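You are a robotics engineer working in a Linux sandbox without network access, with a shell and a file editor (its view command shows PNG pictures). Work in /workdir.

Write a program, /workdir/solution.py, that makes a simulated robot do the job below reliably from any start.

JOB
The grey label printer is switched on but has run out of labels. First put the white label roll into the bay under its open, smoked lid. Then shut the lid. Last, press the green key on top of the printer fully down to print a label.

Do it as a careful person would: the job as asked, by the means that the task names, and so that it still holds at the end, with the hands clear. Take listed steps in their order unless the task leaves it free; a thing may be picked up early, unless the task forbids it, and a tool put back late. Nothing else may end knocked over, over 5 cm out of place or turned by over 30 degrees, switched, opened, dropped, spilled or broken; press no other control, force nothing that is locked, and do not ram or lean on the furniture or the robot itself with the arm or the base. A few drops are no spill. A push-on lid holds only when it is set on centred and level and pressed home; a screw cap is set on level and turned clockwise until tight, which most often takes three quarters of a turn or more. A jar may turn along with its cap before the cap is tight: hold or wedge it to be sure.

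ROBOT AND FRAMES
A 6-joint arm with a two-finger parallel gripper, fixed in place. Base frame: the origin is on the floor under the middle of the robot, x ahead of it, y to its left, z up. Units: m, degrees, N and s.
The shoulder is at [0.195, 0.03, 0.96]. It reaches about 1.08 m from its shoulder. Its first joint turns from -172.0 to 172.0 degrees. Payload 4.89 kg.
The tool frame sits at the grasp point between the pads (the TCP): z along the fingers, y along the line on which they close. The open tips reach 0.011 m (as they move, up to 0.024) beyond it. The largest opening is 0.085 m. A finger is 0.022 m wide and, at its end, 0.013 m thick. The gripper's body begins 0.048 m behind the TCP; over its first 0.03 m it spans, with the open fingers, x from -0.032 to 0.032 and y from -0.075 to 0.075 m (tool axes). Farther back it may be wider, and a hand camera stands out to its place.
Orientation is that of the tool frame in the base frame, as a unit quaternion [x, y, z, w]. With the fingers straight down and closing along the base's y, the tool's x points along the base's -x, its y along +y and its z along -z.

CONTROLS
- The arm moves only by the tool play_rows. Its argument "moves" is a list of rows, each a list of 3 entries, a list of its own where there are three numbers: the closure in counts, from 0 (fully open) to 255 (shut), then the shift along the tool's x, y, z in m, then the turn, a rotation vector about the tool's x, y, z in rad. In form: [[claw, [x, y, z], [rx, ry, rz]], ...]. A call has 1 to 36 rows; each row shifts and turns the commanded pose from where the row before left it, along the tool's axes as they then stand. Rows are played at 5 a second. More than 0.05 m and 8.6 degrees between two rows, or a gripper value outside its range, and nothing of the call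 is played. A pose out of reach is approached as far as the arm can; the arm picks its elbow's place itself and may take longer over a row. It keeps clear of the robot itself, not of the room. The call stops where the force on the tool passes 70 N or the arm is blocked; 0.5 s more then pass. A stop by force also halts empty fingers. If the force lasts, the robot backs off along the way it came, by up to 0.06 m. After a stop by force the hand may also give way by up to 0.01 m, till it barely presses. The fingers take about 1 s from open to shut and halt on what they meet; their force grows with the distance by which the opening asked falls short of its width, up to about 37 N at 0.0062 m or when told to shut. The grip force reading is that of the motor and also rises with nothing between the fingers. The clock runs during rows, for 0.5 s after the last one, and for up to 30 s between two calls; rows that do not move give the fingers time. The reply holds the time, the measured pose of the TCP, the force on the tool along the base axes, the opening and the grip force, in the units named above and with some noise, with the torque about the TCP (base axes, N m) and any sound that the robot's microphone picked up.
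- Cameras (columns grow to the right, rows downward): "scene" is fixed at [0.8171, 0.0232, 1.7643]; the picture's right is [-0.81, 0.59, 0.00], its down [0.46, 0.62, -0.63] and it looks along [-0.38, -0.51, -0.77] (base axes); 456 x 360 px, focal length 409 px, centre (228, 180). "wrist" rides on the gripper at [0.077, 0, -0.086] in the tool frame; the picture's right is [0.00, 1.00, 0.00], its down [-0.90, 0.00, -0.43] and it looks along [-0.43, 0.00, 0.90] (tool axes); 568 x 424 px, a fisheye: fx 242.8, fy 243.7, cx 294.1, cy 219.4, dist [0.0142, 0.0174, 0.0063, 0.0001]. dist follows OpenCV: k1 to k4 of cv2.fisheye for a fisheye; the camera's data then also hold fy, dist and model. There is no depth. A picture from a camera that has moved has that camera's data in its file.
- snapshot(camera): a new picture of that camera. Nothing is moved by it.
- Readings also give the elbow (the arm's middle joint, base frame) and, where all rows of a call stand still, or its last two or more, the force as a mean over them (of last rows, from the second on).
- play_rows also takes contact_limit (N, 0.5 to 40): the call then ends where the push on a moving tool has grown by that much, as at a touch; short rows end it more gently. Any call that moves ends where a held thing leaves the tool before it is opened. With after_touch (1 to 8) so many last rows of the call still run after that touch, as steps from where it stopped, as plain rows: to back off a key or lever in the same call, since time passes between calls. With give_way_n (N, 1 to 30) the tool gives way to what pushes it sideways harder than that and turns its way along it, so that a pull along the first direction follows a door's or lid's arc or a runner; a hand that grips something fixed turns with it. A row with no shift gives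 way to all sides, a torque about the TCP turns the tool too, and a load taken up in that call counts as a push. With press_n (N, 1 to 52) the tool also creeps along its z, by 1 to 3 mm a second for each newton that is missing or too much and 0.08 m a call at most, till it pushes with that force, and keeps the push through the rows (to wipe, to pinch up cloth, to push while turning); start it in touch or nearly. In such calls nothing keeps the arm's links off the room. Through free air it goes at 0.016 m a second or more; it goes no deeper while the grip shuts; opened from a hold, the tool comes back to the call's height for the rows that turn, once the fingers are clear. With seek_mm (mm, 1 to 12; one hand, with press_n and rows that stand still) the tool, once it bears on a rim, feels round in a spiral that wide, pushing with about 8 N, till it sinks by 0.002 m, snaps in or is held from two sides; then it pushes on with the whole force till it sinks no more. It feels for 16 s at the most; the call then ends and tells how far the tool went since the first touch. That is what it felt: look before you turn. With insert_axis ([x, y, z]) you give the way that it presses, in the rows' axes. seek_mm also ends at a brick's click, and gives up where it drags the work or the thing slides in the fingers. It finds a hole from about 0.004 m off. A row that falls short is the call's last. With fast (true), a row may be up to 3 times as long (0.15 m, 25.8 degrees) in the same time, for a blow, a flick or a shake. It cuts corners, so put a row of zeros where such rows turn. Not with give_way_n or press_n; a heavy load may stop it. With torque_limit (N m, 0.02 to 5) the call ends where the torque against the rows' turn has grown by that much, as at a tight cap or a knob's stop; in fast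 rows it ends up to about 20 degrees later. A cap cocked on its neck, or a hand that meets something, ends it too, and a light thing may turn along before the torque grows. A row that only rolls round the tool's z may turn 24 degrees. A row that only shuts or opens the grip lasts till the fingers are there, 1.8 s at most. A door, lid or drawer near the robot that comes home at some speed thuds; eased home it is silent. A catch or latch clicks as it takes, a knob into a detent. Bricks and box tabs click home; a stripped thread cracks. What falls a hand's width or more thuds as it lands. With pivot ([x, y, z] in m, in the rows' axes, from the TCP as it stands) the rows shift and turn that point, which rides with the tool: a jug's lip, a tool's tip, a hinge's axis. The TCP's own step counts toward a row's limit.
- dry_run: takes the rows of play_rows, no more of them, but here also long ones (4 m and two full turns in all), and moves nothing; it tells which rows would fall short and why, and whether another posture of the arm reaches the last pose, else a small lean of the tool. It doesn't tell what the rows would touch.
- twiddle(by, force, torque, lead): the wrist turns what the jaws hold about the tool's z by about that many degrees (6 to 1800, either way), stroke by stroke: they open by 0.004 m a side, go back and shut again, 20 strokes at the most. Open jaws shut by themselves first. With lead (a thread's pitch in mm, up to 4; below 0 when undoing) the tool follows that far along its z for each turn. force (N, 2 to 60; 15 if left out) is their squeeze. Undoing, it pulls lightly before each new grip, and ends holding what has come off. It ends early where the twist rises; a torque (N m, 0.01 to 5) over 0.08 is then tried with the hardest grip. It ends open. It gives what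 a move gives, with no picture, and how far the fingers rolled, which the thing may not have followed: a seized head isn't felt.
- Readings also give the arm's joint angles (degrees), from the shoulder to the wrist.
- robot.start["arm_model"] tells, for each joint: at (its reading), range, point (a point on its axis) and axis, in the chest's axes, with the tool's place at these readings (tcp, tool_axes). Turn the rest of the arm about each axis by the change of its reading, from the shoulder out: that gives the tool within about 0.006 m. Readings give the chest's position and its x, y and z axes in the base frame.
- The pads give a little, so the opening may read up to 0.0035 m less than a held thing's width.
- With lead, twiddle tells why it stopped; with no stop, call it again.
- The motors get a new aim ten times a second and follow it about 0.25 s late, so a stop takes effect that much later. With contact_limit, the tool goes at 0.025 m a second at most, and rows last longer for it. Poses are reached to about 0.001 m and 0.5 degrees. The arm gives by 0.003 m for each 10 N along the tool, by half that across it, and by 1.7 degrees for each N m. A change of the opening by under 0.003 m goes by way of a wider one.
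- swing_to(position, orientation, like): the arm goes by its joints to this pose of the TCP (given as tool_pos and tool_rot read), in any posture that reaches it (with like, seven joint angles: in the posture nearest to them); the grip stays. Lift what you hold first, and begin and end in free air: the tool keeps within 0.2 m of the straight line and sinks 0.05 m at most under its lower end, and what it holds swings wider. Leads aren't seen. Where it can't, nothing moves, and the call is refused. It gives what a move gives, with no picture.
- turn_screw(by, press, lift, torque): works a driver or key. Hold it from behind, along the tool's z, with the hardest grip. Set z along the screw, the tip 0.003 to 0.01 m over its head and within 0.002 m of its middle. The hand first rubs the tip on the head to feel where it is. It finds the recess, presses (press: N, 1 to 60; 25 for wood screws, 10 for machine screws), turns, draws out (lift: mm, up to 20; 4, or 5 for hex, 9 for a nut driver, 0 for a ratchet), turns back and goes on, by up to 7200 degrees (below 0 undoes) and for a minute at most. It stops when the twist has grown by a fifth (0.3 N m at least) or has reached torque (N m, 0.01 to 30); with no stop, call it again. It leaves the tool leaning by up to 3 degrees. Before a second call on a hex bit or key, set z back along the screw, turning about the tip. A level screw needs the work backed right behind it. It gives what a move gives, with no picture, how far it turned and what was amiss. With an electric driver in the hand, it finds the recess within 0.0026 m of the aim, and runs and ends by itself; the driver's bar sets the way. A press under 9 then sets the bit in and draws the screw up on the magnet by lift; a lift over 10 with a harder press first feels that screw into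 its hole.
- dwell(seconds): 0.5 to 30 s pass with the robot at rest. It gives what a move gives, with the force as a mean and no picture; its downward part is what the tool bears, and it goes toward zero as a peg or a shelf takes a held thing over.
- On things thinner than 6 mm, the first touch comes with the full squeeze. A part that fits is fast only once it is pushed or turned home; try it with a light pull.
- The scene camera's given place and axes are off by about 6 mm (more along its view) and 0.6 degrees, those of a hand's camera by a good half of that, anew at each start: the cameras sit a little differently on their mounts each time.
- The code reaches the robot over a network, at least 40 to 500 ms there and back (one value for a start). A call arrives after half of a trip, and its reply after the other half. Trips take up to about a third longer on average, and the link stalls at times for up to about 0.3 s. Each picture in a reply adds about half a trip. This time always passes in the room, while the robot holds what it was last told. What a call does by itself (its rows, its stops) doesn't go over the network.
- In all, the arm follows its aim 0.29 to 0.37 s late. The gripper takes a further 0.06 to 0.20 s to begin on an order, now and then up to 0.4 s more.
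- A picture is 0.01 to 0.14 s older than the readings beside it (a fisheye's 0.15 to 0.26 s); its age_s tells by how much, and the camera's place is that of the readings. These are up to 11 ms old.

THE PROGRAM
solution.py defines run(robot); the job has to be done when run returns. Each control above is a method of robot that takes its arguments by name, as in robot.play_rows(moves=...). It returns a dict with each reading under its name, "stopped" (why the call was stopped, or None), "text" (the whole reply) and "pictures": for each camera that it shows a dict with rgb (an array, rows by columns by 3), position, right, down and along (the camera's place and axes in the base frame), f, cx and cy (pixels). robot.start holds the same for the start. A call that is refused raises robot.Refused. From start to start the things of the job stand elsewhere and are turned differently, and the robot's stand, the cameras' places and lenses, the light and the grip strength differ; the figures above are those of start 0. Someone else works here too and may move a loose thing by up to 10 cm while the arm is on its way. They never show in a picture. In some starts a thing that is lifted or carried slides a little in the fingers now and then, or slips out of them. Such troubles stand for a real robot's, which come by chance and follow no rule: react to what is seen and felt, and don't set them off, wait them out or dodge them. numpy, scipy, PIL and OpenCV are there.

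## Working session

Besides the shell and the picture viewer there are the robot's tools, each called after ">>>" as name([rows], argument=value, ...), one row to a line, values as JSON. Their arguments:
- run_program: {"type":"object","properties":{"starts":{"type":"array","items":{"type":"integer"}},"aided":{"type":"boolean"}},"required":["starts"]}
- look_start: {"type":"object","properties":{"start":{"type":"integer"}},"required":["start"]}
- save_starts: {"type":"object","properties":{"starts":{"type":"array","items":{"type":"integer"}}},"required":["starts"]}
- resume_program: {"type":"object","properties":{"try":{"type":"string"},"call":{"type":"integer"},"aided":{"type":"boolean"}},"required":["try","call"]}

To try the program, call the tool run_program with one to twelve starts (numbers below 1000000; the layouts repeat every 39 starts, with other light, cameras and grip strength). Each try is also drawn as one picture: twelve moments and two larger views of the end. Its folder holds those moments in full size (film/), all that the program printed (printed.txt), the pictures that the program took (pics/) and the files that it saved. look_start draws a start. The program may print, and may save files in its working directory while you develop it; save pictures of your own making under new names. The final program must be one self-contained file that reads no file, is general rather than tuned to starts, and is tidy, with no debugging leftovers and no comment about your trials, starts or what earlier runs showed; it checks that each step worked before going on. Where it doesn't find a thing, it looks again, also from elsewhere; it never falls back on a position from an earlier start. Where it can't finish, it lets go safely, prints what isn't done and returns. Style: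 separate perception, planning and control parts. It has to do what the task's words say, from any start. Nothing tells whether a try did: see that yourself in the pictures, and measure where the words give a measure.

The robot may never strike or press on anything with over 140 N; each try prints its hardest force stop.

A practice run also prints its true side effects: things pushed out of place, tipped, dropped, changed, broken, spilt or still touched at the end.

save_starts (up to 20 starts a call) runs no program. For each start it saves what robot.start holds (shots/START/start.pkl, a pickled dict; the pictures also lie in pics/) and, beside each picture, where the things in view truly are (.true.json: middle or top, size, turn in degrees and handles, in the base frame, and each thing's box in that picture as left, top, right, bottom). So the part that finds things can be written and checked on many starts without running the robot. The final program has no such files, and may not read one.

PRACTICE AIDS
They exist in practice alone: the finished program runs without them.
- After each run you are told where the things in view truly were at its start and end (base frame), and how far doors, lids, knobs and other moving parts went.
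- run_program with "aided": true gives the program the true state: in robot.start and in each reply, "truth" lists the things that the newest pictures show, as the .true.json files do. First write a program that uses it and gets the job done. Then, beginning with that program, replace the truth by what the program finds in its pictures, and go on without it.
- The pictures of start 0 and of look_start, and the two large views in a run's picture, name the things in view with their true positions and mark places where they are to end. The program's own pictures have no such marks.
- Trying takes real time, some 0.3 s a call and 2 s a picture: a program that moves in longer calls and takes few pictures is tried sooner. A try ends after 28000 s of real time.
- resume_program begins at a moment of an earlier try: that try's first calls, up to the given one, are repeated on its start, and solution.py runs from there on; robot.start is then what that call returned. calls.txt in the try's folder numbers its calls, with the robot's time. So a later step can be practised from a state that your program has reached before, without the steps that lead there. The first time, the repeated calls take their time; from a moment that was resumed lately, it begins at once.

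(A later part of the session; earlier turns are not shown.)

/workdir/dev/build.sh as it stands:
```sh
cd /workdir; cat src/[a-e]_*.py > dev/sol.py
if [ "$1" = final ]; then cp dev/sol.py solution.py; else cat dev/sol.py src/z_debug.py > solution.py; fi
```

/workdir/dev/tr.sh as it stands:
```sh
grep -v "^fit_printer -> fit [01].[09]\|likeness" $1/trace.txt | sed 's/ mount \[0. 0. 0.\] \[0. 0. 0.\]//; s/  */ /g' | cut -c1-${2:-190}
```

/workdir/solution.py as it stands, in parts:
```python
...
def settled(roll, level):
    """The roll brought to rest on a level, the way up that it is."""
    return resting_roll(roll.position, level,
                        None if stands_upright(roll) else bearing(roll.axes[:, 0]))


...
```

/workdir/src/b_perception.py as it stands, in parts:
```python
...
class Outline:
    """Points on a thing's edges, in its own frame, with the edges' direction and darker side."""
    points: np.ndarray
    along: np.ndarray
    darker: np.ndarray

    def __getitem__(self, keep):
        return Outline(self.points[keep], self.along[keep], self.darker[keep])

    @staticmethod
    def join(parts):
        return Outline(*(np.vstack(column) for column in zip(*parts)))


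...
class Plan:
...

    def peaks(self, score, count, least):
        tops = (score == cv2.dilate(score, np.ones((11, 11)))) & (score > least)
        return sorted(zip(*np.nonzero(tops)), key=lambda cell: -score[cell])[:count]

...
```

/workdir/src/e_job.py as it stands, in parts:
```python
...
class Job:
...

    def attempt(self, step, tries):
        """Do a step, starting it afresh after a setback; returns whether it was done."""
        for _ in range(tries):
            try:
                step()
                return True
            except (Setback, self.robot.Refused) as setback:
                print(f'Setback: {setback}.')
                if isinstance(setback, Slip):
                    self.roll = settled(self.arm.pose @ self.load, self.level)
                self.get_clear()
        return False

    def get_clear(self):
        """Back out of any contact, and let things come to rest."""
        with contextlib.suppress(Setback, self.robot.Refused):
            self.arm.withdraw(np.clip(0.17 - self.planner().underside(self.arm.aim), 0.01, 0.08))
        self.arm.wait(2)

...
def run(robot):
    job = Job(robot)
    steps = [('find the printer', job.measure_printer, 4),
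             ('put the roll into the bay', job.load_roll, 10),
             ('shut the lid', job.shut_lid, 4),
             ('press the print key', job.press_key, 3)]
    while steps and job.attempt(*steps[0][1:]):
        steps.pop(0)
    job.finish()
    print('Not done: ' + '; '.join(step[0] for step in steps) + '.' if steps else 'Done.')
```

```bash
cd /workdir && python3 - <<'EOF'
import re
p='src/e_job.py'; s=open(p).read()
old=s[s.index("    def attempt(self, step, tries):"):s.index("    def get_clear(self):")]
new='''    def attempt(self, step, tries, slips=20):
        """Do a step, starting it afresh after a setback; returns whether it was done.

        A slip is no sign that the step can't be done, so slips are counted apart."""
        while tries and slips:
            try:
                step()
                return True
            except (Setback, self.robot.Refused) as setback:
                print(f'Setback: {setback}.')
                if isinstance(setback, Slip):
                    slips -= 1
                    self.roll = settled(self.arm.pose @ self.load, self.level)
                else:
                    tries -= 1
                self.get_clear()
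        return False

'''
s=s.replace(old,new).replace("job.load_roll, 10)","job.load_roll, 8)")
open(p,'w').write(s)
p='src/b_perception.py'; s=open(p).read()
s=s.replace("    def peaks(self, score, count, least):","    @staticmethod\n    def peaks(score, count, least):")
open(p,'w').write(s)
EOF
sh dev/build.sh; python3 -c "import ast;ast.parse(open('solution.py').read())"
```

```text
(no output)
```

>>> run_program(starts=[409,413,414,415,416,417,418,419,420,421,422,423])

```text
start 409: the program ran to its end; ended at 195 s after 88 calls; force stops 0; side effects: none; picture: runs/044_start409/film.png
truly, at the start (base frame, m): label roll middle [0.604, -0.602, 0.945], turned -14.0 degrees; roll bay top [0.449, -0.59, 0.932], turned -135.0 degrees; label printer lid middle [0.488, -0.629, 1.048], turned to 95.0 degrees (shut 0.0, open 105.0); print key middle [0.376, -0.557, 1.0], slid to -0.0 (shut 0.0, open 0.002)
truly, at the end (base frame, m): label printer lid middle [0.452, -0.593, 1.003], turned to -0.0 degrees (shut 0.0, open 105.0); print key middle [0.376, -0.557, 1.0], slid to -0.0 (shut 0.0, open 0.002); label printer switch middle [0.41, -0.523, 1.004], slid to 0.012 (shut 0.0, open 0.012); label printer middle [0.414, -0.555, 0.959], turned -135.0 degrees; square sticky note pack middle [0.485, -0.756, 0.925], turned -102.0 degrees; square sticky note pack middle [0.39, -0.839, 0.925], turned -156.0 degrees; gel pen middle [0.662, -0.786, 0.991], turned -41.0 degrees; gel pen middle [0.642, -0.806, 0.991], turned 6.0 degrees; gel pen middle [0.701, -0.747, 0.991], turned -135.0 degrees; gel pen middle [0.602, -0.846, 0.991], turned 100.0 degrees; barcode reader switch middle [0.704, -0.431, 0.962], slid to 0.0 (shut 0.0,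 open 0.012); barcode reader middle [0.725, -0.52, 0.961], turned -135.0 degrees; square sticky note pack middle [0.53, -0.891, 0.925], turned -131.0 degrees; small sticky note pack middle [0.238, -0.882, 0.925], turned -130.0 degrees; pen stand middle [0.711, -0.856, 1.032], turned -135.0 degrees; square sticky note pack middle [0.316, -0.939, 0.925], turned -118.0 degrees
truly, parts that move: label printer lid turns from 0 (shut) to 105 (open) degrees: 95 at the start, -0 to 95 on the way, -0 at the end; print key slides from 0 (shut) to 2 (open) mm: -0 at the start, -0 to 2 on the way, -0 at the end; label printer switch slides from 0 (shut) to 12 (open) mm: 12 at the start, 12 to 12 on the way, 12 at the end; barcode reader switch slides from 0 (shut) to 12 (open) mm: 0 at the start, 0 to 0 on the way, 0 at the end
Done.

start 413: the program ran to its end; ended at 152 s after 77 calls; force stops 0; side effects: none; picture: runs/044_start413/film.png
truly, at the start (base frame, m): label roll middle [0.604, -0.421, 0.945], turned 113.0 degrees; label printer lid middle [0.488, -0.629, 1.048], turned to 95.0 degrees (shut 0.0, open 105.0); print key middle [0.376, -0.557, 1.0], slid to -0.0 (shut 0.0, open 0.002); label printer switch middle [0.41, -0.523, 1.004], slid to 0.012 (shut 0.0, open 0.012); label printer middle [0.414, -0.555, 0.959], turned -135.0 degrees
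truly, at the end (base frame, m): label printer lid middle [0.452, -0.593, 1.003], turned to -0.0 degrees (shut 0.0, open 105.0); print key middle [0.376, -0.557, 1.0], slid to -0.0 (shut 0.0, open 0.002); label printer switch middle [0.41, -0.523, 1.004], slid to 0.012 (shut 0.0, open 0.012); label printer middle [0.414, -0.555, 0.959], turned -135.0 degrees; square sticky note pack middle [0.485, -0.756, 0.925], turned -102.0 degrees; pen cap middle [0.643, -0.806, 1.049], turned 6.0 degrees; pen cap middle [0.662, -0.786, 1.049], turned -41.0 degrees; pen cap middle [0.701, -0.747, 1.049], turned -135.0 degrees; pen cap middle [0.603, -0.845, 1.049], turned 100.0 degrees; square sticky note pack middle [0.39, -0.839, 0.925], turned -156.0 degrees; gel pen middle [0.662, -0.786, 0.991], turned -41.0 degrees; gel pen middle [0.642, -0.806, 0.991], turned 6.0 degrees; pen cap middle [0.684, -0.809, 1.049], turned -119.0 degrees; pen cap middle [0.665, -0.829, 1.049], turned -72.0 degrees; pen cap middle [0.704, -0.789, 1.049], turned -166.0 degrees; gel pen middle [0.702, -0.747, 0.991], turned -135.0 degrees
truly, parts that move: label printer lid turns from 0 (shut) to 105 (open) degrees: 95 at the start, -0 to 95 on the way, -0 at the end; print key slides from 0 (shut) to 2 (open) mm: -0 at the start, -0 to 2 on the way, -0 at the end; label printer switch slides from 0 (shut) to 12 (open) mm: 12 at the start, 12 to 12 on the way, 12 at the end; barcode reader switch slides from 0 (shut) to 12 (open) mm: 0 at the start, 0 to 0 on the way, 0 at the end; kitchen scale tare button slides from 0 (shut) to 2 (open) mm: -0 at the start, -0 to -0 on the way, -0 at the end
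Done.

start 414: the program ran to its end; ended at 228 s after 114 calls; force stops 0; side effects: none; picture: runs/044_start414/film.png
truly, at the start (base frame, m): label roll middle [0.646, -0.254, 0.945], turned -99.0 degrees; label printer lid middle [0.594, -0.594, 1.048], turned to 95.0 degrees (shut 0.0, open 105.0); print key middle [0.482, -0.522, 1.0], slid to -0.0 (shut 0.0, open 0.002)
truly, at the end (base frame, m): label printer lid middle [0.558, -0.557, 1.003], turned to -0.0 degrees (shut 0.0, open 105.0); print key middle [0.482, -0.522, 1.0], slid to -0.0 (shut 0.0, open 0.002); label printer switch middle [0.516, -0.488, 1.004], slid to 0.012 (shut 0.0, open 0.012); label printer middle [0.52, -0.52, 0.959], turned -135.0 degrees; square sticky note pack middle [0.591, -0.721, 0.925], turned -102.0 degrees; square sticky note pack middle [0.496, -0.804, 0.925], turned -156.0 degrees; gel pen middle [0.768, -0.751, 0.991], turned -41.0 degrees; gel pen middle [0.748, -0.771, 0.991], turned 6.0 degrees; gel pen middle [0.808, -0.711, 0.991], turned -135.0 degrees; gel pen middle [0.709, -0.81, 0.991], turned 100.0 degrees; barcode reader switch middle [0.81, -0.396, 0.962], slid to 0.0 (shut 0.0, open 0.012); barcode reader middle [0.831, -0.484, 0.961], turned -135.0 degrees; gel pen middle [0.81, -0.754, 0.991], turned -166.0 degrees; gel pen middle [0.751, -0.813, 0.991], turned -25.0 degrees; gel pen middle [0.83, -0.734, 0.991], turned 147.0 degrees; gel pen middle [0.731, -0.833, 0.991], turned 22.0 degrees
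truly, parts that move: label printer lid turns from 0 (shut) to 105 (open) degrees: 95 at the start, -0 to 95 on the way, -0 at the end; print key slides from 0 (shut) to 2 (open) mm: -0 at the start, -0 to 2 on the way, -0 at the end; label printer switch slides from 0 (shut) to 12 (open) mm: 12 at the start, 12 to 12 on the way, 12 at the end; barcode reader switch slides from 0 (shut) to 12 (open) mm: 0 at the start, 0 to 0 on the way, 0 at the end; kitchen scale tare button slides from 0 (shut) to 2 (open) mm: -0 at the start, -0 to -0 on the way, -0 at the end
Setback: the roll slipped out of the fingers.
Setback: the roll slipped out of the fingers.
Done.

start 415: the program ran to its end; ended at 184 s after 81 calls; force stops 0; side effects: none; picture: runs/044_start415/film.png
truly, at the start (base frame, m): label roll middle [0.583, -0.547, 0.945], turned 4.0 degrees; label printer lid middle [0.453, -0.594, 1.048], turned to 95.0 degrees (shut 0.0, open 105.0); print key middle [0.341, -0.522, 1.0], slid to -0.0 (shut 0.0, open 0.002); label printer switch middle [0.375, -0.488, 1.004], slid to 0.012 (shut 0.0, open 0.012); label printer middle [0.378, -0.52, 0.959], turned -135.0 degrees
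truly, at the end (base frame, m): label printer lid middle [0.416, -0.558, 1.003], turned to -0.0 degrees (shut 0.0, open 105.0); print key middle [0.341, -0.522, 1.0], slid to -0.0 (shut 0.0, open 0.002); label printer switch middle [0.375, -0.488, 1.004], slid to 0.012 (shut 0.0, open 0.012); label printer middle [0.378, -0.52, 0.959], turned -135.0 degrees; square sticky note pack middle [0.45, -0.721, 0.925], turned -102.0 degrees; square sticky note pack middle [0.355, -0.804, 0.925], turned -156.0 degrees; gel pen middle [0.607, -0.771, 0.991], turned 6.0 degrees; gel pen middle [0.627, -0.751, 0.991], turned -41.0 degrees; gel pen middle [0.567, -0.81, 0.991], turned 100.0 degrees; gel pen middle [0.666, -0.711, 0.991], turned -135.0 degrees; barcode reader switch middle [0.669, -0.396, 0.962], slid to 0.0 (shut 0.0, open 0.012); barcode reader middle [0.69, -0.484, 0.961], turned -135.0 degrees; gel pen middle [0.61, -0.813, 0.991], turned -25.0 degrees; gel pen middle [0.669, -0.754, 0.991], turned -166.0 degrees; gel pen middle [0.59, -0.833, 0.991], turned 22.0 degrees; gel pen middle [0.689, -0.734, 0.991], turned 147.0 degrees
truly, parts that move: label printer lid turns from 0 (shut) to 105 (open) degrees: 95 at the start, -0 to 95.1 on the way, -0 at the end; print key slides from 0 (shut) to 2 (open) mm: -0 at the start, -0 to 2 on the way, -0 at the end; label printer switch slides from 0 (shut) to 12 (open) mm: 12 at the start, 12 to 12 on the way, 12 at the end; barcode reader switch slides from 0 (shut) to 12 (open) mm: 0 at the start, 0 to 0 on the way, 0 at the end
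Done.

start 416: the program ran to its end; ended at 160 s after 75 calls; force stops 0; side effects: none; picture: runs/044_start416/film.png
truly, at the start (base frame, m): label roll middle [0.646, -0.173, 0.945], turned 19.0 degrees; label printer lid middle [0.488, -0.559, 1.048], turned to 95.0 degrees (shut 0.0, open 105.0); print key middle [0.376, -0.486, 1.0], slid to -0.0 (shut 0.0, open 0.002); label printer switch middle [0.41, -0.452, 1.004], slid to 0.012 (shut 0.0, open 0.012); label printer middle [0.414, -0.484, 0.959], turned -135.0 degrees
truly, at the end (base frame, m): label printer lid middle [0.451, -0.522, 1.003], turned to -0.0 degrees (shut 0.0, open 105.0); print key middle [0.376, -0.487, 1.0], slid to -0.0 (shut 0.0, open 0.002); label printer switch middle [0.41, -0.453, 1.004], slid to 0.012 (shut 0.0, open 0.012); label printer middle [0.414, -0.485, 0.959], turned -135.0 degrees; square sticky note pack middle [0.485, -0.685, 0.925], turned -102.0 degrees; square sticky note pack middle [0.39, -0.768, 0.925], turned -156.0 degrees; gel pen middle [0.662, -0.715, 0.991], turned -41.0 degrees; gel pen middle [0.642, -0.735, 0.991], turned 6.0 degrees; gel pen middle [0.702, -0.676, 0.991], turned -135.0 degrees; gel pen middle [0.603, -0.775, 0.991], turned 100.0 degrees; barcode reader switch middle [0.704, -0.36, 0.962], slid to 0.0 (shut 0.0, open 0.012); barcode reader middle [0.725, -0.449, 0.961], turned -135.0 degrees; gel pen middle [0.704, -0.718, 0.991], turned -166.0 degrees; gel pen middle [0.645, -0.778, 0.991], turned -25.0 degrees; gel pen middle [0.724, -0.698, 0.991], turned 147.0 degrees; gel pen middle [0.625, -0.797, 0.991], turned 22.0 degrees
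truly, parts that move: label printer lid turns from 0 (shut) to 105 (open) degrees: 95 at the start, -0 to 95 on the way, -0 at the end; print key slides from 0 (shut) to 2 (open) mm: -0 at the start, -0 to 2 on the way, -0 at the end; label printer switch slides from 0 (shut) to 12 (open) mm: 12 at the start, 12 to 12 on the way, 12 at the end; barcode reader switch slides from 0 (shut) to 12 (open) mm: 0 at the start, 0 to 0 on the way, 0 at the end; kitchen scale tare button slides from 0 (shut) to 2 (open) mm: -0 at the start, -0 to -0 on the way, -0 at the end
Done.

start 417: the program ran to its end; ended at 158 s after 76 calls; force stops 0; side effects: none; picture: runs/044_start417/film.png
truly, at the start (base frame, m): label roll middle [0.513, -0.385, 0.945], turned -65.0 degrees; roll bay top [0.449, -0.52, 0.932], turned -135.0 degrees; label printer lid middle [0.488, -0.559, 1.048], turned to 95.0 degrees (shut 0.0, open 105.0); print key middle [0.376, -0.486, 1.0], slid to -0.0 (shut 0.0, open 0.002); label printer switch middle [0.41, -0.453, 1.004], slid to 0.012 (shut 0.0, open 0.012); label printer middle [0.414, -0.484, 0.959], turned -135.0 degrees
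truly, at the end (base frame, m): label printer lid middle [0.451, -0.522, 1.003], turned to -0.0 degrees (shut 0.0, open 105.0); print key middle [0.376, -0.486, 1.0], slid to -0.0 (shut 0.0, open 0.002); label printer switch middle [0.41, -0.453, 1.004], slid to 0.012 (shut 0.0, open 0.012); label printer middle [0.414, -0.484, 0.959], turned -135.0 degrees; square sticky note pack middle [0.485, -0.685, 0.925], turned -102.0 degrees; pen cap middle [0.642, -0.735, 1.049], turned 6.0 degrees; pen cap middle [0.662, -0.716, 1.049], turned -41.0 degrees; pen cap middle [0.701, -0.676, 1.049], turned -135.0 degrees; pen cap middle [0.602, -0.775, 1.049], turned 100.0 degrees; square sticky note pack middle [0.39, -0.768, 0.925], turned -156.0 degrees; gel pen middle [0.662, -0.716, 0.991], turned -41.0 degrees; gel pen middle [0.642, -0.735, 0.991], turned 6.0 degrees; pen cap middle [0.684, -0.739, 1.049], turned -119.0 degrees; pen cap middle [0.665, -0.758, 1.049], turned -72.0 degrees; pen cap middle [0.704, -0.719, 1.049], turned -166.0 degrees; gel pen middle [0.701, -0.676, 0.991], turned -135.0 degrees
truly, parts that move: label printer lid turns from 0 (shut) to 105 (open) degrees: 95 at the start, -0 to 95 on the way, -0 at the end; print key slides from 0 (shut) to 2 (open) mm: -0 at the start, -0 to 2 on the way, -0 at the end; label printer switch slides from 0 (shut) to 12 (open) mm: 12 at the start, 12 to 12 on the way, 12 at the end; barcode reader switch slides from 0 (shut) to 12 (open) mm: 0 at the start, 0 to 0 on the way, 0 at the end; kitchen scale tare button slides from 0 (shut) to 2 (open) mm: -0 at the start, -0 to -0 on the way, -0 at the end
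Done.

start 418: the program ran to its end; ended at 158 s after 77 calls; force stops 0; side effects: none; picture: runs/044_start418/film.png
truly, at the start (base frame, m): label roll middle [0.507, -0.373, 0.945], turned -166.0 degrees; roll bay top [0.449, -0.52, 0.932], turned -135.0 degrees; label printer lid middle [0.488, -0.559, 1.048], turned to 95.0 degrees (shut 0.0, open 105.0); print key middle [0.376, -0.486, 1.0], slid to -0.0 (shut 0.0, open 0.002); label printer switch middle [0.41, -0.452, 1.004], slid to 0.012 (shut 0.0, open 0.012); label printer middle [0.414, -0.484, 0.959], turned -135.0 degrees; barcode reader switch middle [0.704, -0.36, 0.962], slid to 0.0 (shut 0.0, open 0.012)
truly, at the end (base frame, m): label printer lid middle [0.452, -0.522, 1.003], turned to -0.0 degrees (shut 0.0, open 105.0); print key middle [0.376, -0.486, 1.0], slid to -0.0 (shut 0.0, open 0.002); label printer switch middle [0.41, -0.452, 1.004], slid to 0.012 (shut 0.0, open 0.012); label printer middle [0.414, -0.484, 0.959], turned -135.0 degrees; square sticky note pack middle [0.485, -0.685, 0.925], turned -102.0 degrees; square sticky note pack middle [0.39, -0.768, 0.925], turned -156.0 degrees; gel pen middle [0.662, -0.715, 0.991], turned -41.0 degrees; gel pen middle [0.642, -0.735, 0.991], turned 6.0 degrees; gel pen middle [0.702, -0.676, 0.991], turned -135.0 degrees; gel pen middle [0.603, -0.775, 0.991], turned 100.0 degrees; barcode reader switch middle [0.704, -0.36, 0.962], slid to 0.0 (shut 0.0, open 0.012); barcode reader middle [0.725, -0.449, 0.961], turned -135.0 degrees; gel pen middle [0.704, -0.718, 0.991], turned -166.0 degrees; gel pen middle [0.645, -0.778, 0.991], turned -25.0 degrees; square sticky note pack middle [0.53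, -0.82, 0.925], turned -131.0 degrees; small sticky note pack middle [0.239, -0.811, 0.925], turned -130.0 degrees
truly, parts that move: label printer lid turns from 0 (shut) to 105 (open) degrees: 95 at the start, -0 to 95 on the way, -0 at the end; print key slides from 0 (shut) to 2 (open) mm: -0 at the start, -0 to 2 on the way, -0 at the end; label printer switch slides from 0 (shut) to 12 (open) mm: 12 at the start, 12 to 12 on the way, 12 at the end; barcode reader switch slides from 0 (shut) to 12 (open) mm: 0 at the start, 0 to 0 on the way, 0 at the end; kitchen scale tare button slides from 0 (shut) to 2 (open) mm: -0 at the start, -0 to -0 on the way, -0 at the end
Done.

start 419: the program ran to its end; ended at 166 s after 77 calls; force stops 0; side effects: none; picture: runs/044_start419/film.png
truly, at the start (base frame, m): label roll middle [0.672, -0.599, 0.945], turned 73.0 degrees; label printer lid middle [0.559, -0.629, 1.048], turned to 95.0 degrees (shut 0.0, open 105.0); print key middle [0.447, -0.557, 1.0], slid to -0.0 (shut 0.0, open 0.002)
truly, at the end (base frame, m): label printer lid middle [0.522, -0.593, 1.003], turned to -0.0 degrees (shut 0.0, open 105.0); print key middle [0.447, -0.557, 1.0], slid to -0.0 (shut 0.0, open 0.002); label printer switch middle [0.481, -0.523, 1.004], slid to 0.012 (shut 0.0, open 0.012); label printer middle [0.484, -0.555, 0.959], turned -135.0 degrees; square sticky note pack middle [0.556, -0.756, 0.925], turned -102.0 degrees; square sticky note pack middle [0.461, -0.839, 0.925], turned -156.0 degrees; gel pen middle [0.733, -0.786, 0.991], turned -41.0 degrees; gel pen middle [0.713, -0.806, 0.991], turned 6.0 degrees; gel pen middle [0.772, -0.747, 0.991], turned -135.0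 degrees; gel pen middle [0.673, -0.846, 0.991], turned 100.0 degrees; barcode reader switch middle [0.775, -0.431, 0.962], slid to 0.0 (shut 0.0, open 0.012); barcode reader middle [0.796, -0.52, 0.961], turned -135.0 degrees; square sticky note pack middle [0.601, -0.891, 0.925], turned -131.0 degrees; small sticky note pack middle [0.309, -0.882, 0.925], turned -130.0 degrees; square sticky note pack middle [0.387, -0.939, 0.925], turned -118.0 degrees; pen stand middle [0.782, -0.855, 1.032], turned -135.0 degrees
truly, parts that move: label printer lid turns from 0 (shut) to 105 (open) degrees: 95 at the start, -0 to 95 on the way, -0 at the end; print key slides from 0 (shut) to 2 (open) mm: -0 at the start, -0 to 2 on the way, -0 at the end; label printer switch slides from 0 (shut) to 12 (open) mm: 12 at the start, 12 to 12 on the way, 12 at the end; barcode reader switch slides from 0 (shut) to 12 (open) mm: 0 at the start, 0 to 0 on the way, 0 at the end
Setback: the roll slipped out of the fingers.
Done.

start 420: the program ran to its end; ended at 176 s after 82 calls; force stops 0; side effects: none; picture: runs/044_start420/film.png
truly, at the start (base frame, m): label roll middle [0.597, -0.416, 0.945], turned -127.0 degrees; label printer lid middle [0.559, -0.629, 1.048], turned to 95.0 degrees (shut 0.0, open 105.0); print key middle [0.447, -0.557, 1.0], slid to -0.0 (shut 0.0, open 0.002); label printer switch middle [0.481, -0.523, 1.004], slid to 0.012 (shut 0.0, open 0.012); label printer middle [0.484, -0.555, 0.959], turned -135.0 degrees; barcode reader switch middle [0.775, -0.431, 0.962], slid to 0.0 (shut 0.0, open 0.012)
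truly, at the end (base frame, m): label printer lid middle [0.522, -0.593, 1.003], turned to -0.0 degrees (shut 0.0, open 105.0); print key middle [0.447, -0.557, 1.0], slid to -0.0 (shut 0.0, open 0.002); label printer switch middle [0.481, -0.523, 1.004], slid to 0.012 (shut 0.0, open 0.012); label printer middle [0.485, -0.555, 0.959], turned -135.0 degrees; square sticky note pack middle [0.556, -0.756, 0.925], turned -102.0 degrees; square sticky note pack middle [0.461, -0.839, 0.925], turned -156.0 degrees; gel pen middle [0.733, -0.786, 0.991], turned -41.0 degrees; gel pen middle [0.713, -0.806, 0.991], turned 6.0 degrees; gel pen middle [0.772, -0.747, 0.991], turned -135.0 degrees; gel pen middle [0.673, -0.846, 0.991], turned 100.0 degrees; barcode reader switch middle [0.775, -0.431, 0.962], slid to 0.0 (shut 0.0, open 0.012); barcode reader middle [0.796, -0.52, 0.961], turned -135.0 degrees; square sticky note pack middle [0.601, -0.891, 0.925], turned -131.0 degrees; small sticky note pack middle [0.309, -0.882, 0.925], turned -130.0 degrees; square sticky note pack middle [0.387, -0.939, 0.925], turned -118.0 degrees; pen stand middle [0.782, -0.855, 1.032], turned -135.0 degrees
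truly, parts that move: label printer lid turns from 0 (shut) to 105 (open) degrees: 95 at the start, -0 to 95.1 on the way, -0 at the end; print key slides from 0 (shut) to 2 (open) mm: -0 at the start, -0 to 2 on the way, -0 at the end; label printer switch slides from 0 (shut) to 12 (open) mm: 12 at the start, 12 to 12 on the way, 12 at the end; barcode reader switch slides from 0 (shut) to 12 (open) mm: 0 at the start, 0 to 0 on the way, 0 at the end; kitchen scale tare button slides from 0 (shut) to 2 (open) mm: -0 at the start, -0 to -0 on the way, -0 at the end
Done.

start 421: the program ran to its end; ended at 165 s after 82 calls; force stops 0; side effects: none; picture: runs/044_start421/film.png
truly, at the start (base frame, m): label roll middle [0.654, -0.214, 0.945], turned 124.0 degrees; label printer lid middle [0.559, -0.629, 1.048], turned to 95.0 degrees (shut 0.0, open 105.0); print key middle [0.447, -0.557, 1.0], slid to -0.0 (shut 0.0, open 0.002)
truly, at the end (base frame, m): label printer lid middle [0.522, -0.593, 1.003], turned to -0.0 degrees (shut 0.0, open 105.0); print key middle [0.447, -0.557, 1.0], slid to -0.0 (shut 0.0, open 0.002); label printer switch middle [0.481, -0.523, 1.004], slid to 0.012 (shut 0.0, open 0.012); label printer middle [0.485, -0.555, 0.959], turned -135.0 degrees; square sticky note pack middle [0.556, -0.756, 0.925], turned -102.0 degrees; square sticky note pack middle [0.461, -0.839, 0.925], turned -156.0 degrees; gel pen middle [0.733, -0.786, 0.991], turned -41.0 degrees; gel pen middle [0.713, -0.806, 0.991], turned 6.0 degrees; gel pen middle [0.772, -0.747, 0.991], turned -135.0 degrees; gel pen middle [0.673, -0.846, 0.991], turned 100.0 degrees; barcode reader switch middle [0.775, -0.431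, 0.962], slid to 0.0 (shut 0.0, open 0.012); barcode reader middle [0.796, -0.52, 0.961], turned -135.0 degrees; gel pen middle [0.775, -0.789, 0.991], turned -166.0 degrees; gel pen middle [0.716, -0.848, 0.991], turned -25.0 degrees; gel pen middle [0.795, -0.769, 0.991], turned 147.0 degrees; gel pen middle [0.696, -0.868, 0.991], turned 22.0 degrees
truly, parts that move: label printer lid turns from 0 (shut) to 105 (open) degrees: 95 at the start, -0 to 95.1 on the way, -0 at the end; print key slides from 0 (shut) to 2 (open) mm: -0 at the start, -0 to 2 on the way, -0 at the end; label printer switch slides from 0 (shut) to 12 (open) mm: 12 at the start, 12 to 12 on the way, 12 at the end; barcode reader switch slides from 0 (shut) to 12 (open) mm: 0 at the start, 0 to 0 on the way, 0 at the end; kitchen scale tare button slides from 0 (shut) to 2 (open) mm: -0 at the start, -0 to -0 on the way, -0 at the end
Done.

start 422: the program ran to its end; ended at 430 s after 201 calls; force stops 0; side effects: none; picture: runs/044_start422/film.png
truly, at the start (base frame, m): label roll middle [0.611, -0.144, 0.945], turned -172.0 degrees; label printer lid middle [0.523, -0.594, 1.048], turned to 95.0 degrees (shut 0.0, open 105.0); print key middle [0.412, -0.522, 1.0], slid to -0.0 (shut 0.0, open 0.002)
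truly, at the end (base frame, m): label printer lid middle [0.487, -0.557, 1.003], turned to -0.0 degrees (shut 0.0, open 105.0); print key middle [0.412, -0.522, 1.0], slid to -0.0 (shut 0.0, open 0.002); label printer switch middle [0.446, -0.488, 1.004], slid to 0.012 (shut 0.0, open 0.012); label printer middle [0.449, -0.52, 0.959], turned -135.0 degrees; square sticky note pack middle [0.521, -0.721, 0.925], turned -102.0 degrees; pen cap middle [0.678, -0.771, 1.049], turned 6.0 degrees; pen cap middle [0.698, -0.751, 1.049], turned -41.0 degrees; pen cap middle [0.737, -0.711, 1.049], turned -135.0 degrees; pen cap middle [0.638, -0.81, 1.049], turned 100.0 degrees; square sticky note pack middle [0.425, -0.804, 0.925], turned -156.0 degrees; gel pen middle [0.697, -0.751, 0.991], turned -41.0 degrees; gel pen middle [0.678, -0.771, 0.991], turned 6.0 degrees; pen cap middle [0.72, -0.774, 1.049], turned -119.0 degrees; pen cap middle [0.7, -0.794, 1.049], turned -72.0 degrees; pen cap middle [0.739, -0.754, 1.049], turned -166.0 degrees; gel pen middle [0.737, -0.711, 0.991], turned -135.0 degrees
truly, parts that move: label printer lid turns from 0 (shut) to 105 (open) degrees: 95 at the start, -0 to 95 on the way, -0 at the end; print key slides from 0 (shut) to 2 (open) mm: -0 at the start, -0 to 2 on the way, -0 at the end; label printer switch slides from 0 (shut) to 12 (open) mm: 12 at the start, 12 to 12 on the way, 12 at the end; barcode reader switch slides from 0 (shut) to 12 (open) mm: 0 at the start, 0 to 0 on the way, 0 at the end; kitchen scale tare button slides from 0 (shut) to 2 (open) mm: -0 at the start, -0 to -0 on the way, -0 at the end
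Setback: the roll slipped out of the fingers.
Setback: the roll slipped out of the fingers.
Setback: the roll slipped out of the fingers.
Setback: the roll slipped out of the fingers.
Done.

start 423: the program ran to its end; ended at 168 s after 79 calls; force stops 0; side effects: none; picture: runs/044_start423/film.png
truly, at the start (base frame, m): label roll middle [0.687, -0.218, 0.945], turned -26.0 degrees; roll bay top [0.414, -0.555, 0.932], turned -135.0 degrees; label printer lid middle [0.453, -0.594, 1.048], turned to 95.0 degrees (shut 0.0, open 105.0); print key middle [0.341, -0.522, 1.0], slid to -0.0 (shut 0.0, open 0.002); label printer switch middle [0.375, -0.488, 1.004], slid to 0.012 (shut 0.0, open 0.012); label printer middle [0.378, -0.52, 0.959], turned -135.0 degrees
truly, at the end (base frame, m): label printer lid middle [0.416, -0.557, 1.003], turned to -0.0 degrees (shut 0.0, open 105.0); print key middle [0.341, -0.522, 1.0], slid to -0.0 (shut 0.0, open 0.002); label printer switch middle [0.375, -0.488, 1.004], slid to 0.012 (shut 0.0, open 0.012); label printer middle [0.378, -0.52, 0.959], turned -135.0 degrees; square sticky note pack middle [0.45, -0.721, 0.925], turned -102.0 degrees; square sticky note pack middle [0.355, -0.804, 0.925], turned -156.0 degrees; gel pen middle [0.627, -0.751, 0.991], turned -41.0 degrees; gel pen middle [0.607, -0.771, 0.991], turned 6.0 degrees; gel pen middle [0.666, -0.711, 0.991], turned -135.0 degrees; gel pen middle [0.567, -0.81, 0.991], turned 100.0 degrees; barcode reader switch middle [0.669, -0.396, 0.962], slid to 0.0 (shut 0.0, open 0.012); barcode reader middle [0.69, -0.484, 0.961], turned -135.0 degrees; gel pen middle [0.669, -0.754, 0.991], turned -166.0 degrees;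 gel pen middle [0.61, -0.813, 0.991], turned -25.0 degrees; gel pen middle [0.689, -0.734, 0.991], turned 147.0 degrees; gel pen middle [0.59, -0.833, 0.991], turned 22.0 degrees
truly, parts that move: label printer lid turns from 0 (shut) to 105 (open) degrees: 95 at the start, -0 to 95 on the way, -0 at the end; print key slides from 0 (shut) to 2 (open) mm: -0 at the start, -0 to 2 on the way, -0 at the end; label printer switch slides from 0 (shut) to 12 (open) mm: 12 at the start, 12 to 12 on the way, 12 at the end; barcode reader switch slides from 0 (shut) to 12 (open) mm: 0 at the start, 0 to 0 on the way, 0 at the end; kitchen scale tare button slides from 0 (shut) to 2 (open) mm: -0 at the start, -0 to -0 on the way, -0 at the end
Done.
```

```bash
cd /workdir && cat dev/bay.py; python3 dev/bay.py runs/044_*; sh dev/tr.sh runs/044_start422 160 | grep "^swing\|^grasp\|^==\|confirm\|^!!\|stopped\|REFU\|track_roll"
```

```text
import sys,glob,cv2,numpy as np
ims=[]
for d in sys.argv[1:]:
    fs=sorted(glob.glob(d+'/pics/*_wrist.png'))
    col=[]
    for f in (fs[-3],fs[-2]):
        im=cv2.imread(f)[60:270,215:375].copy(); cv2.putText(im,d.split('start')[1]+' '+f[-13:-10],(2,12),0,.45,(0,255,255)); col.append(im)
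    ims.append(np.vstack(col))
while len(ims)%6: ims.append(ims[0]*0)
cv2.imwrite('/workdir/dev/t.png',np.vstack([np.hstack(ims[i:i+6]) for i in range(0,len(ims),6)]))
== measure_printer
== load_roll
== find_roll
track_roll -> pose [ 611.5 -144.7 945.9] yaw 8.1 (0.1s)
confirm_roll -> pose [ 611.4 -144.9 946. ] yaw 8.2 (0.4s)
== reach_for
grasp [-379.3 -151.9 53. ] h-37 l0 xz0.0 gap63 w43 roll [-379.3 -151.9 26. ] (1.8s)
track_roll -> pose [ 692.5 -122.4 946.3] yaw 15.8 (0.9s)
grasp [-452.6 -110.5 53.4] h-29 l0 xz0.0 gap63 w43 roll [-452.6 -110.5 26.4] (1.9s)
track_roll -> pose [ 692. -122.1 946.5] yaw 16.0 (0.1s)
grasp [-452.4 -111. 53.5] h-29 l0 xz0.0 gap63 w43 roll [-452.4 -111. 26.5] (1.8s)
track_roll -> pose [ 692.3 -121.9 946.7] yaw 16.0 (0.1s)
== put_roll_into_bay
 play n29 t109 at [-248.2 -40.6 167.5] h-16 l0 err [114.3 236.9 2.5] F[ 0.5 -1.5 1. ] gap0.1 stopped in row 16: the held thing left the tool; the command thud 
!! put_roll_into_bay the roll slipped out of the fingers
!! load_roll the roll slipped out of the fingers
== get_clear
== load_roll
== find_roll
track_roll -> pose [ 649.5 -235.7 945.9] yaw 23.4 (1.0s)
confirm_roll -> pose [ 649.5 -235.8 946. ] yaw 23.3 (0.4s)
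== reach_for
grasp [-341.9 -60.4 53. ] h-22 l0 xz0.0 gap63 w43 roll [-341.9 -60.4 26. ] (1.8s)
track_roll -> pose [ 649.7 -235.4 946.3] yaw 23.3 (0.1s)
grasp [-342.3 -60.5 53.3] h-22 l0 xz0.0 gap63 w43 roll [-342.3 -60.5 26.3] (1.7s)
track_roll -> pose [ 649.8 -235.5 946.8] yaw 23.2 (0.1s)
 play n9 t171 at [-343. -59.8 123.1] h-21 l0 err [ 1. -0.1 -0.5] F[0.1 0.2 0. ] gap0.0 stopped in row 8: the held thing left the tool; the commande 
!! load_roll the roll slipped out of the fingers
== get_clear
== load_roll
== find_roll
track_roll -> pose [ 651.3 -237. 946. ] yaw 21.7 (0.1s)
confirm_roll -> pose [ 651.5 -237.2 946. ] yaw 21.9 (0.4s)
== reach_for
grasp [-342.3 -58.3 53. ] h-23 l0 xz0.0 gap63 w43 roll [-342.3 -58.3 26. ] (1.8s)
track_roll -> pose [ 652. -237.3 946.4] yaw 21.7 (0.1s)
grasp [-342.6 -57.9 53.4] h-23 l0 xz0.0 gap63 w43 roll [-342.6 -57.9 26.4] (1.7s)
track_roll -> pose [ 651.7 -236.8 946.7] yaw 21.6 (0.1s)
 play n9 t232 at [-342.2 -58.1 122.6] h-23 l0 err [-0.4 -0. -1. ] F[-0.7 0.5 -0.6] gap0.0 stopped in row 9: the held thing left the tool; the commande 
!! load_roll the roll slipped out of the fingers
== get_clear
== load_roll
== find_roll
track_roll -> pose [ 677. -276.6 946.1] yaw 22.6 (0.9s)
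confirm_roll -> pose [ 677.3 -276.8 946. ] yaw 22.7 (0.4s)
== reach_for
grasp [-332.5 -12.2 53. ] h-22 l0 xz0.0 gap63 w43 roll [-332.5 -12.2 26. ] (1.7s)
track_roll -> pose [ 677.5 -276.6 946.4] yaw 22.7 (0.1s)
grasp [-332.8 -12.2 53.4] h-22 l0 xz0.0 gap63 w43 roll [-332.8 -12.2 26.4] (1.8s)
track_roll -> pose [ 677.6 -276.3 946.7] yaw 22.7 (0.1s)
== put_roll_into_bay
 play n23 t297 at [-300.6 -5.8 165.6] h-20 l1 err [176. 249.3 0.6] F[-1.1 -1.4 -0.3] gap0.0 stopped in row 8: the held thing left the tool; the commande 
!! put_roll_into_bay the roll slipped out of the fingers
!! load_roll the roll slipped out of the fingers
== get_clear
== load_roll
== find_roll
track_roll -> pose [ 678.3 -274.6 946. ] yaw 22.2 (0.5s)
confirm_roll -> pose [ 678.4 -274.8 946. ] yaw 22.7 (0.4s)
== reach_for
grasp [-334.8 -12.7 53. ] h-22 l0 xz0.0 gap63 w43 roll [-334.8 -12.7 26. ] (1.8s)
track_roll -> pose [ 678.5 -274.6 946.3] yaw 22.8 (0.1s)
grasp [-335.1 -12.7 53.3] h-22 l0 xz0.0 gap63 w43 roll [-335.1 -12.7 26.3] (1.8s)
track_roll -> pose [ 678.7 -274.2 946.7] yaw 22.8 (0.1s)
== put_roll_into_bay
== shut_lid
== swing_lid
 play n9 {'contact_limit': 6} t401 at [ 0.3 39.7 109.6] h-0 l0 err [-0.6 0.2 5.7] F[ 0.3 -1.2 1.3] gap0.0 stopped in row 9: the force on the tool changed by as 
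== press_key
== finish
```

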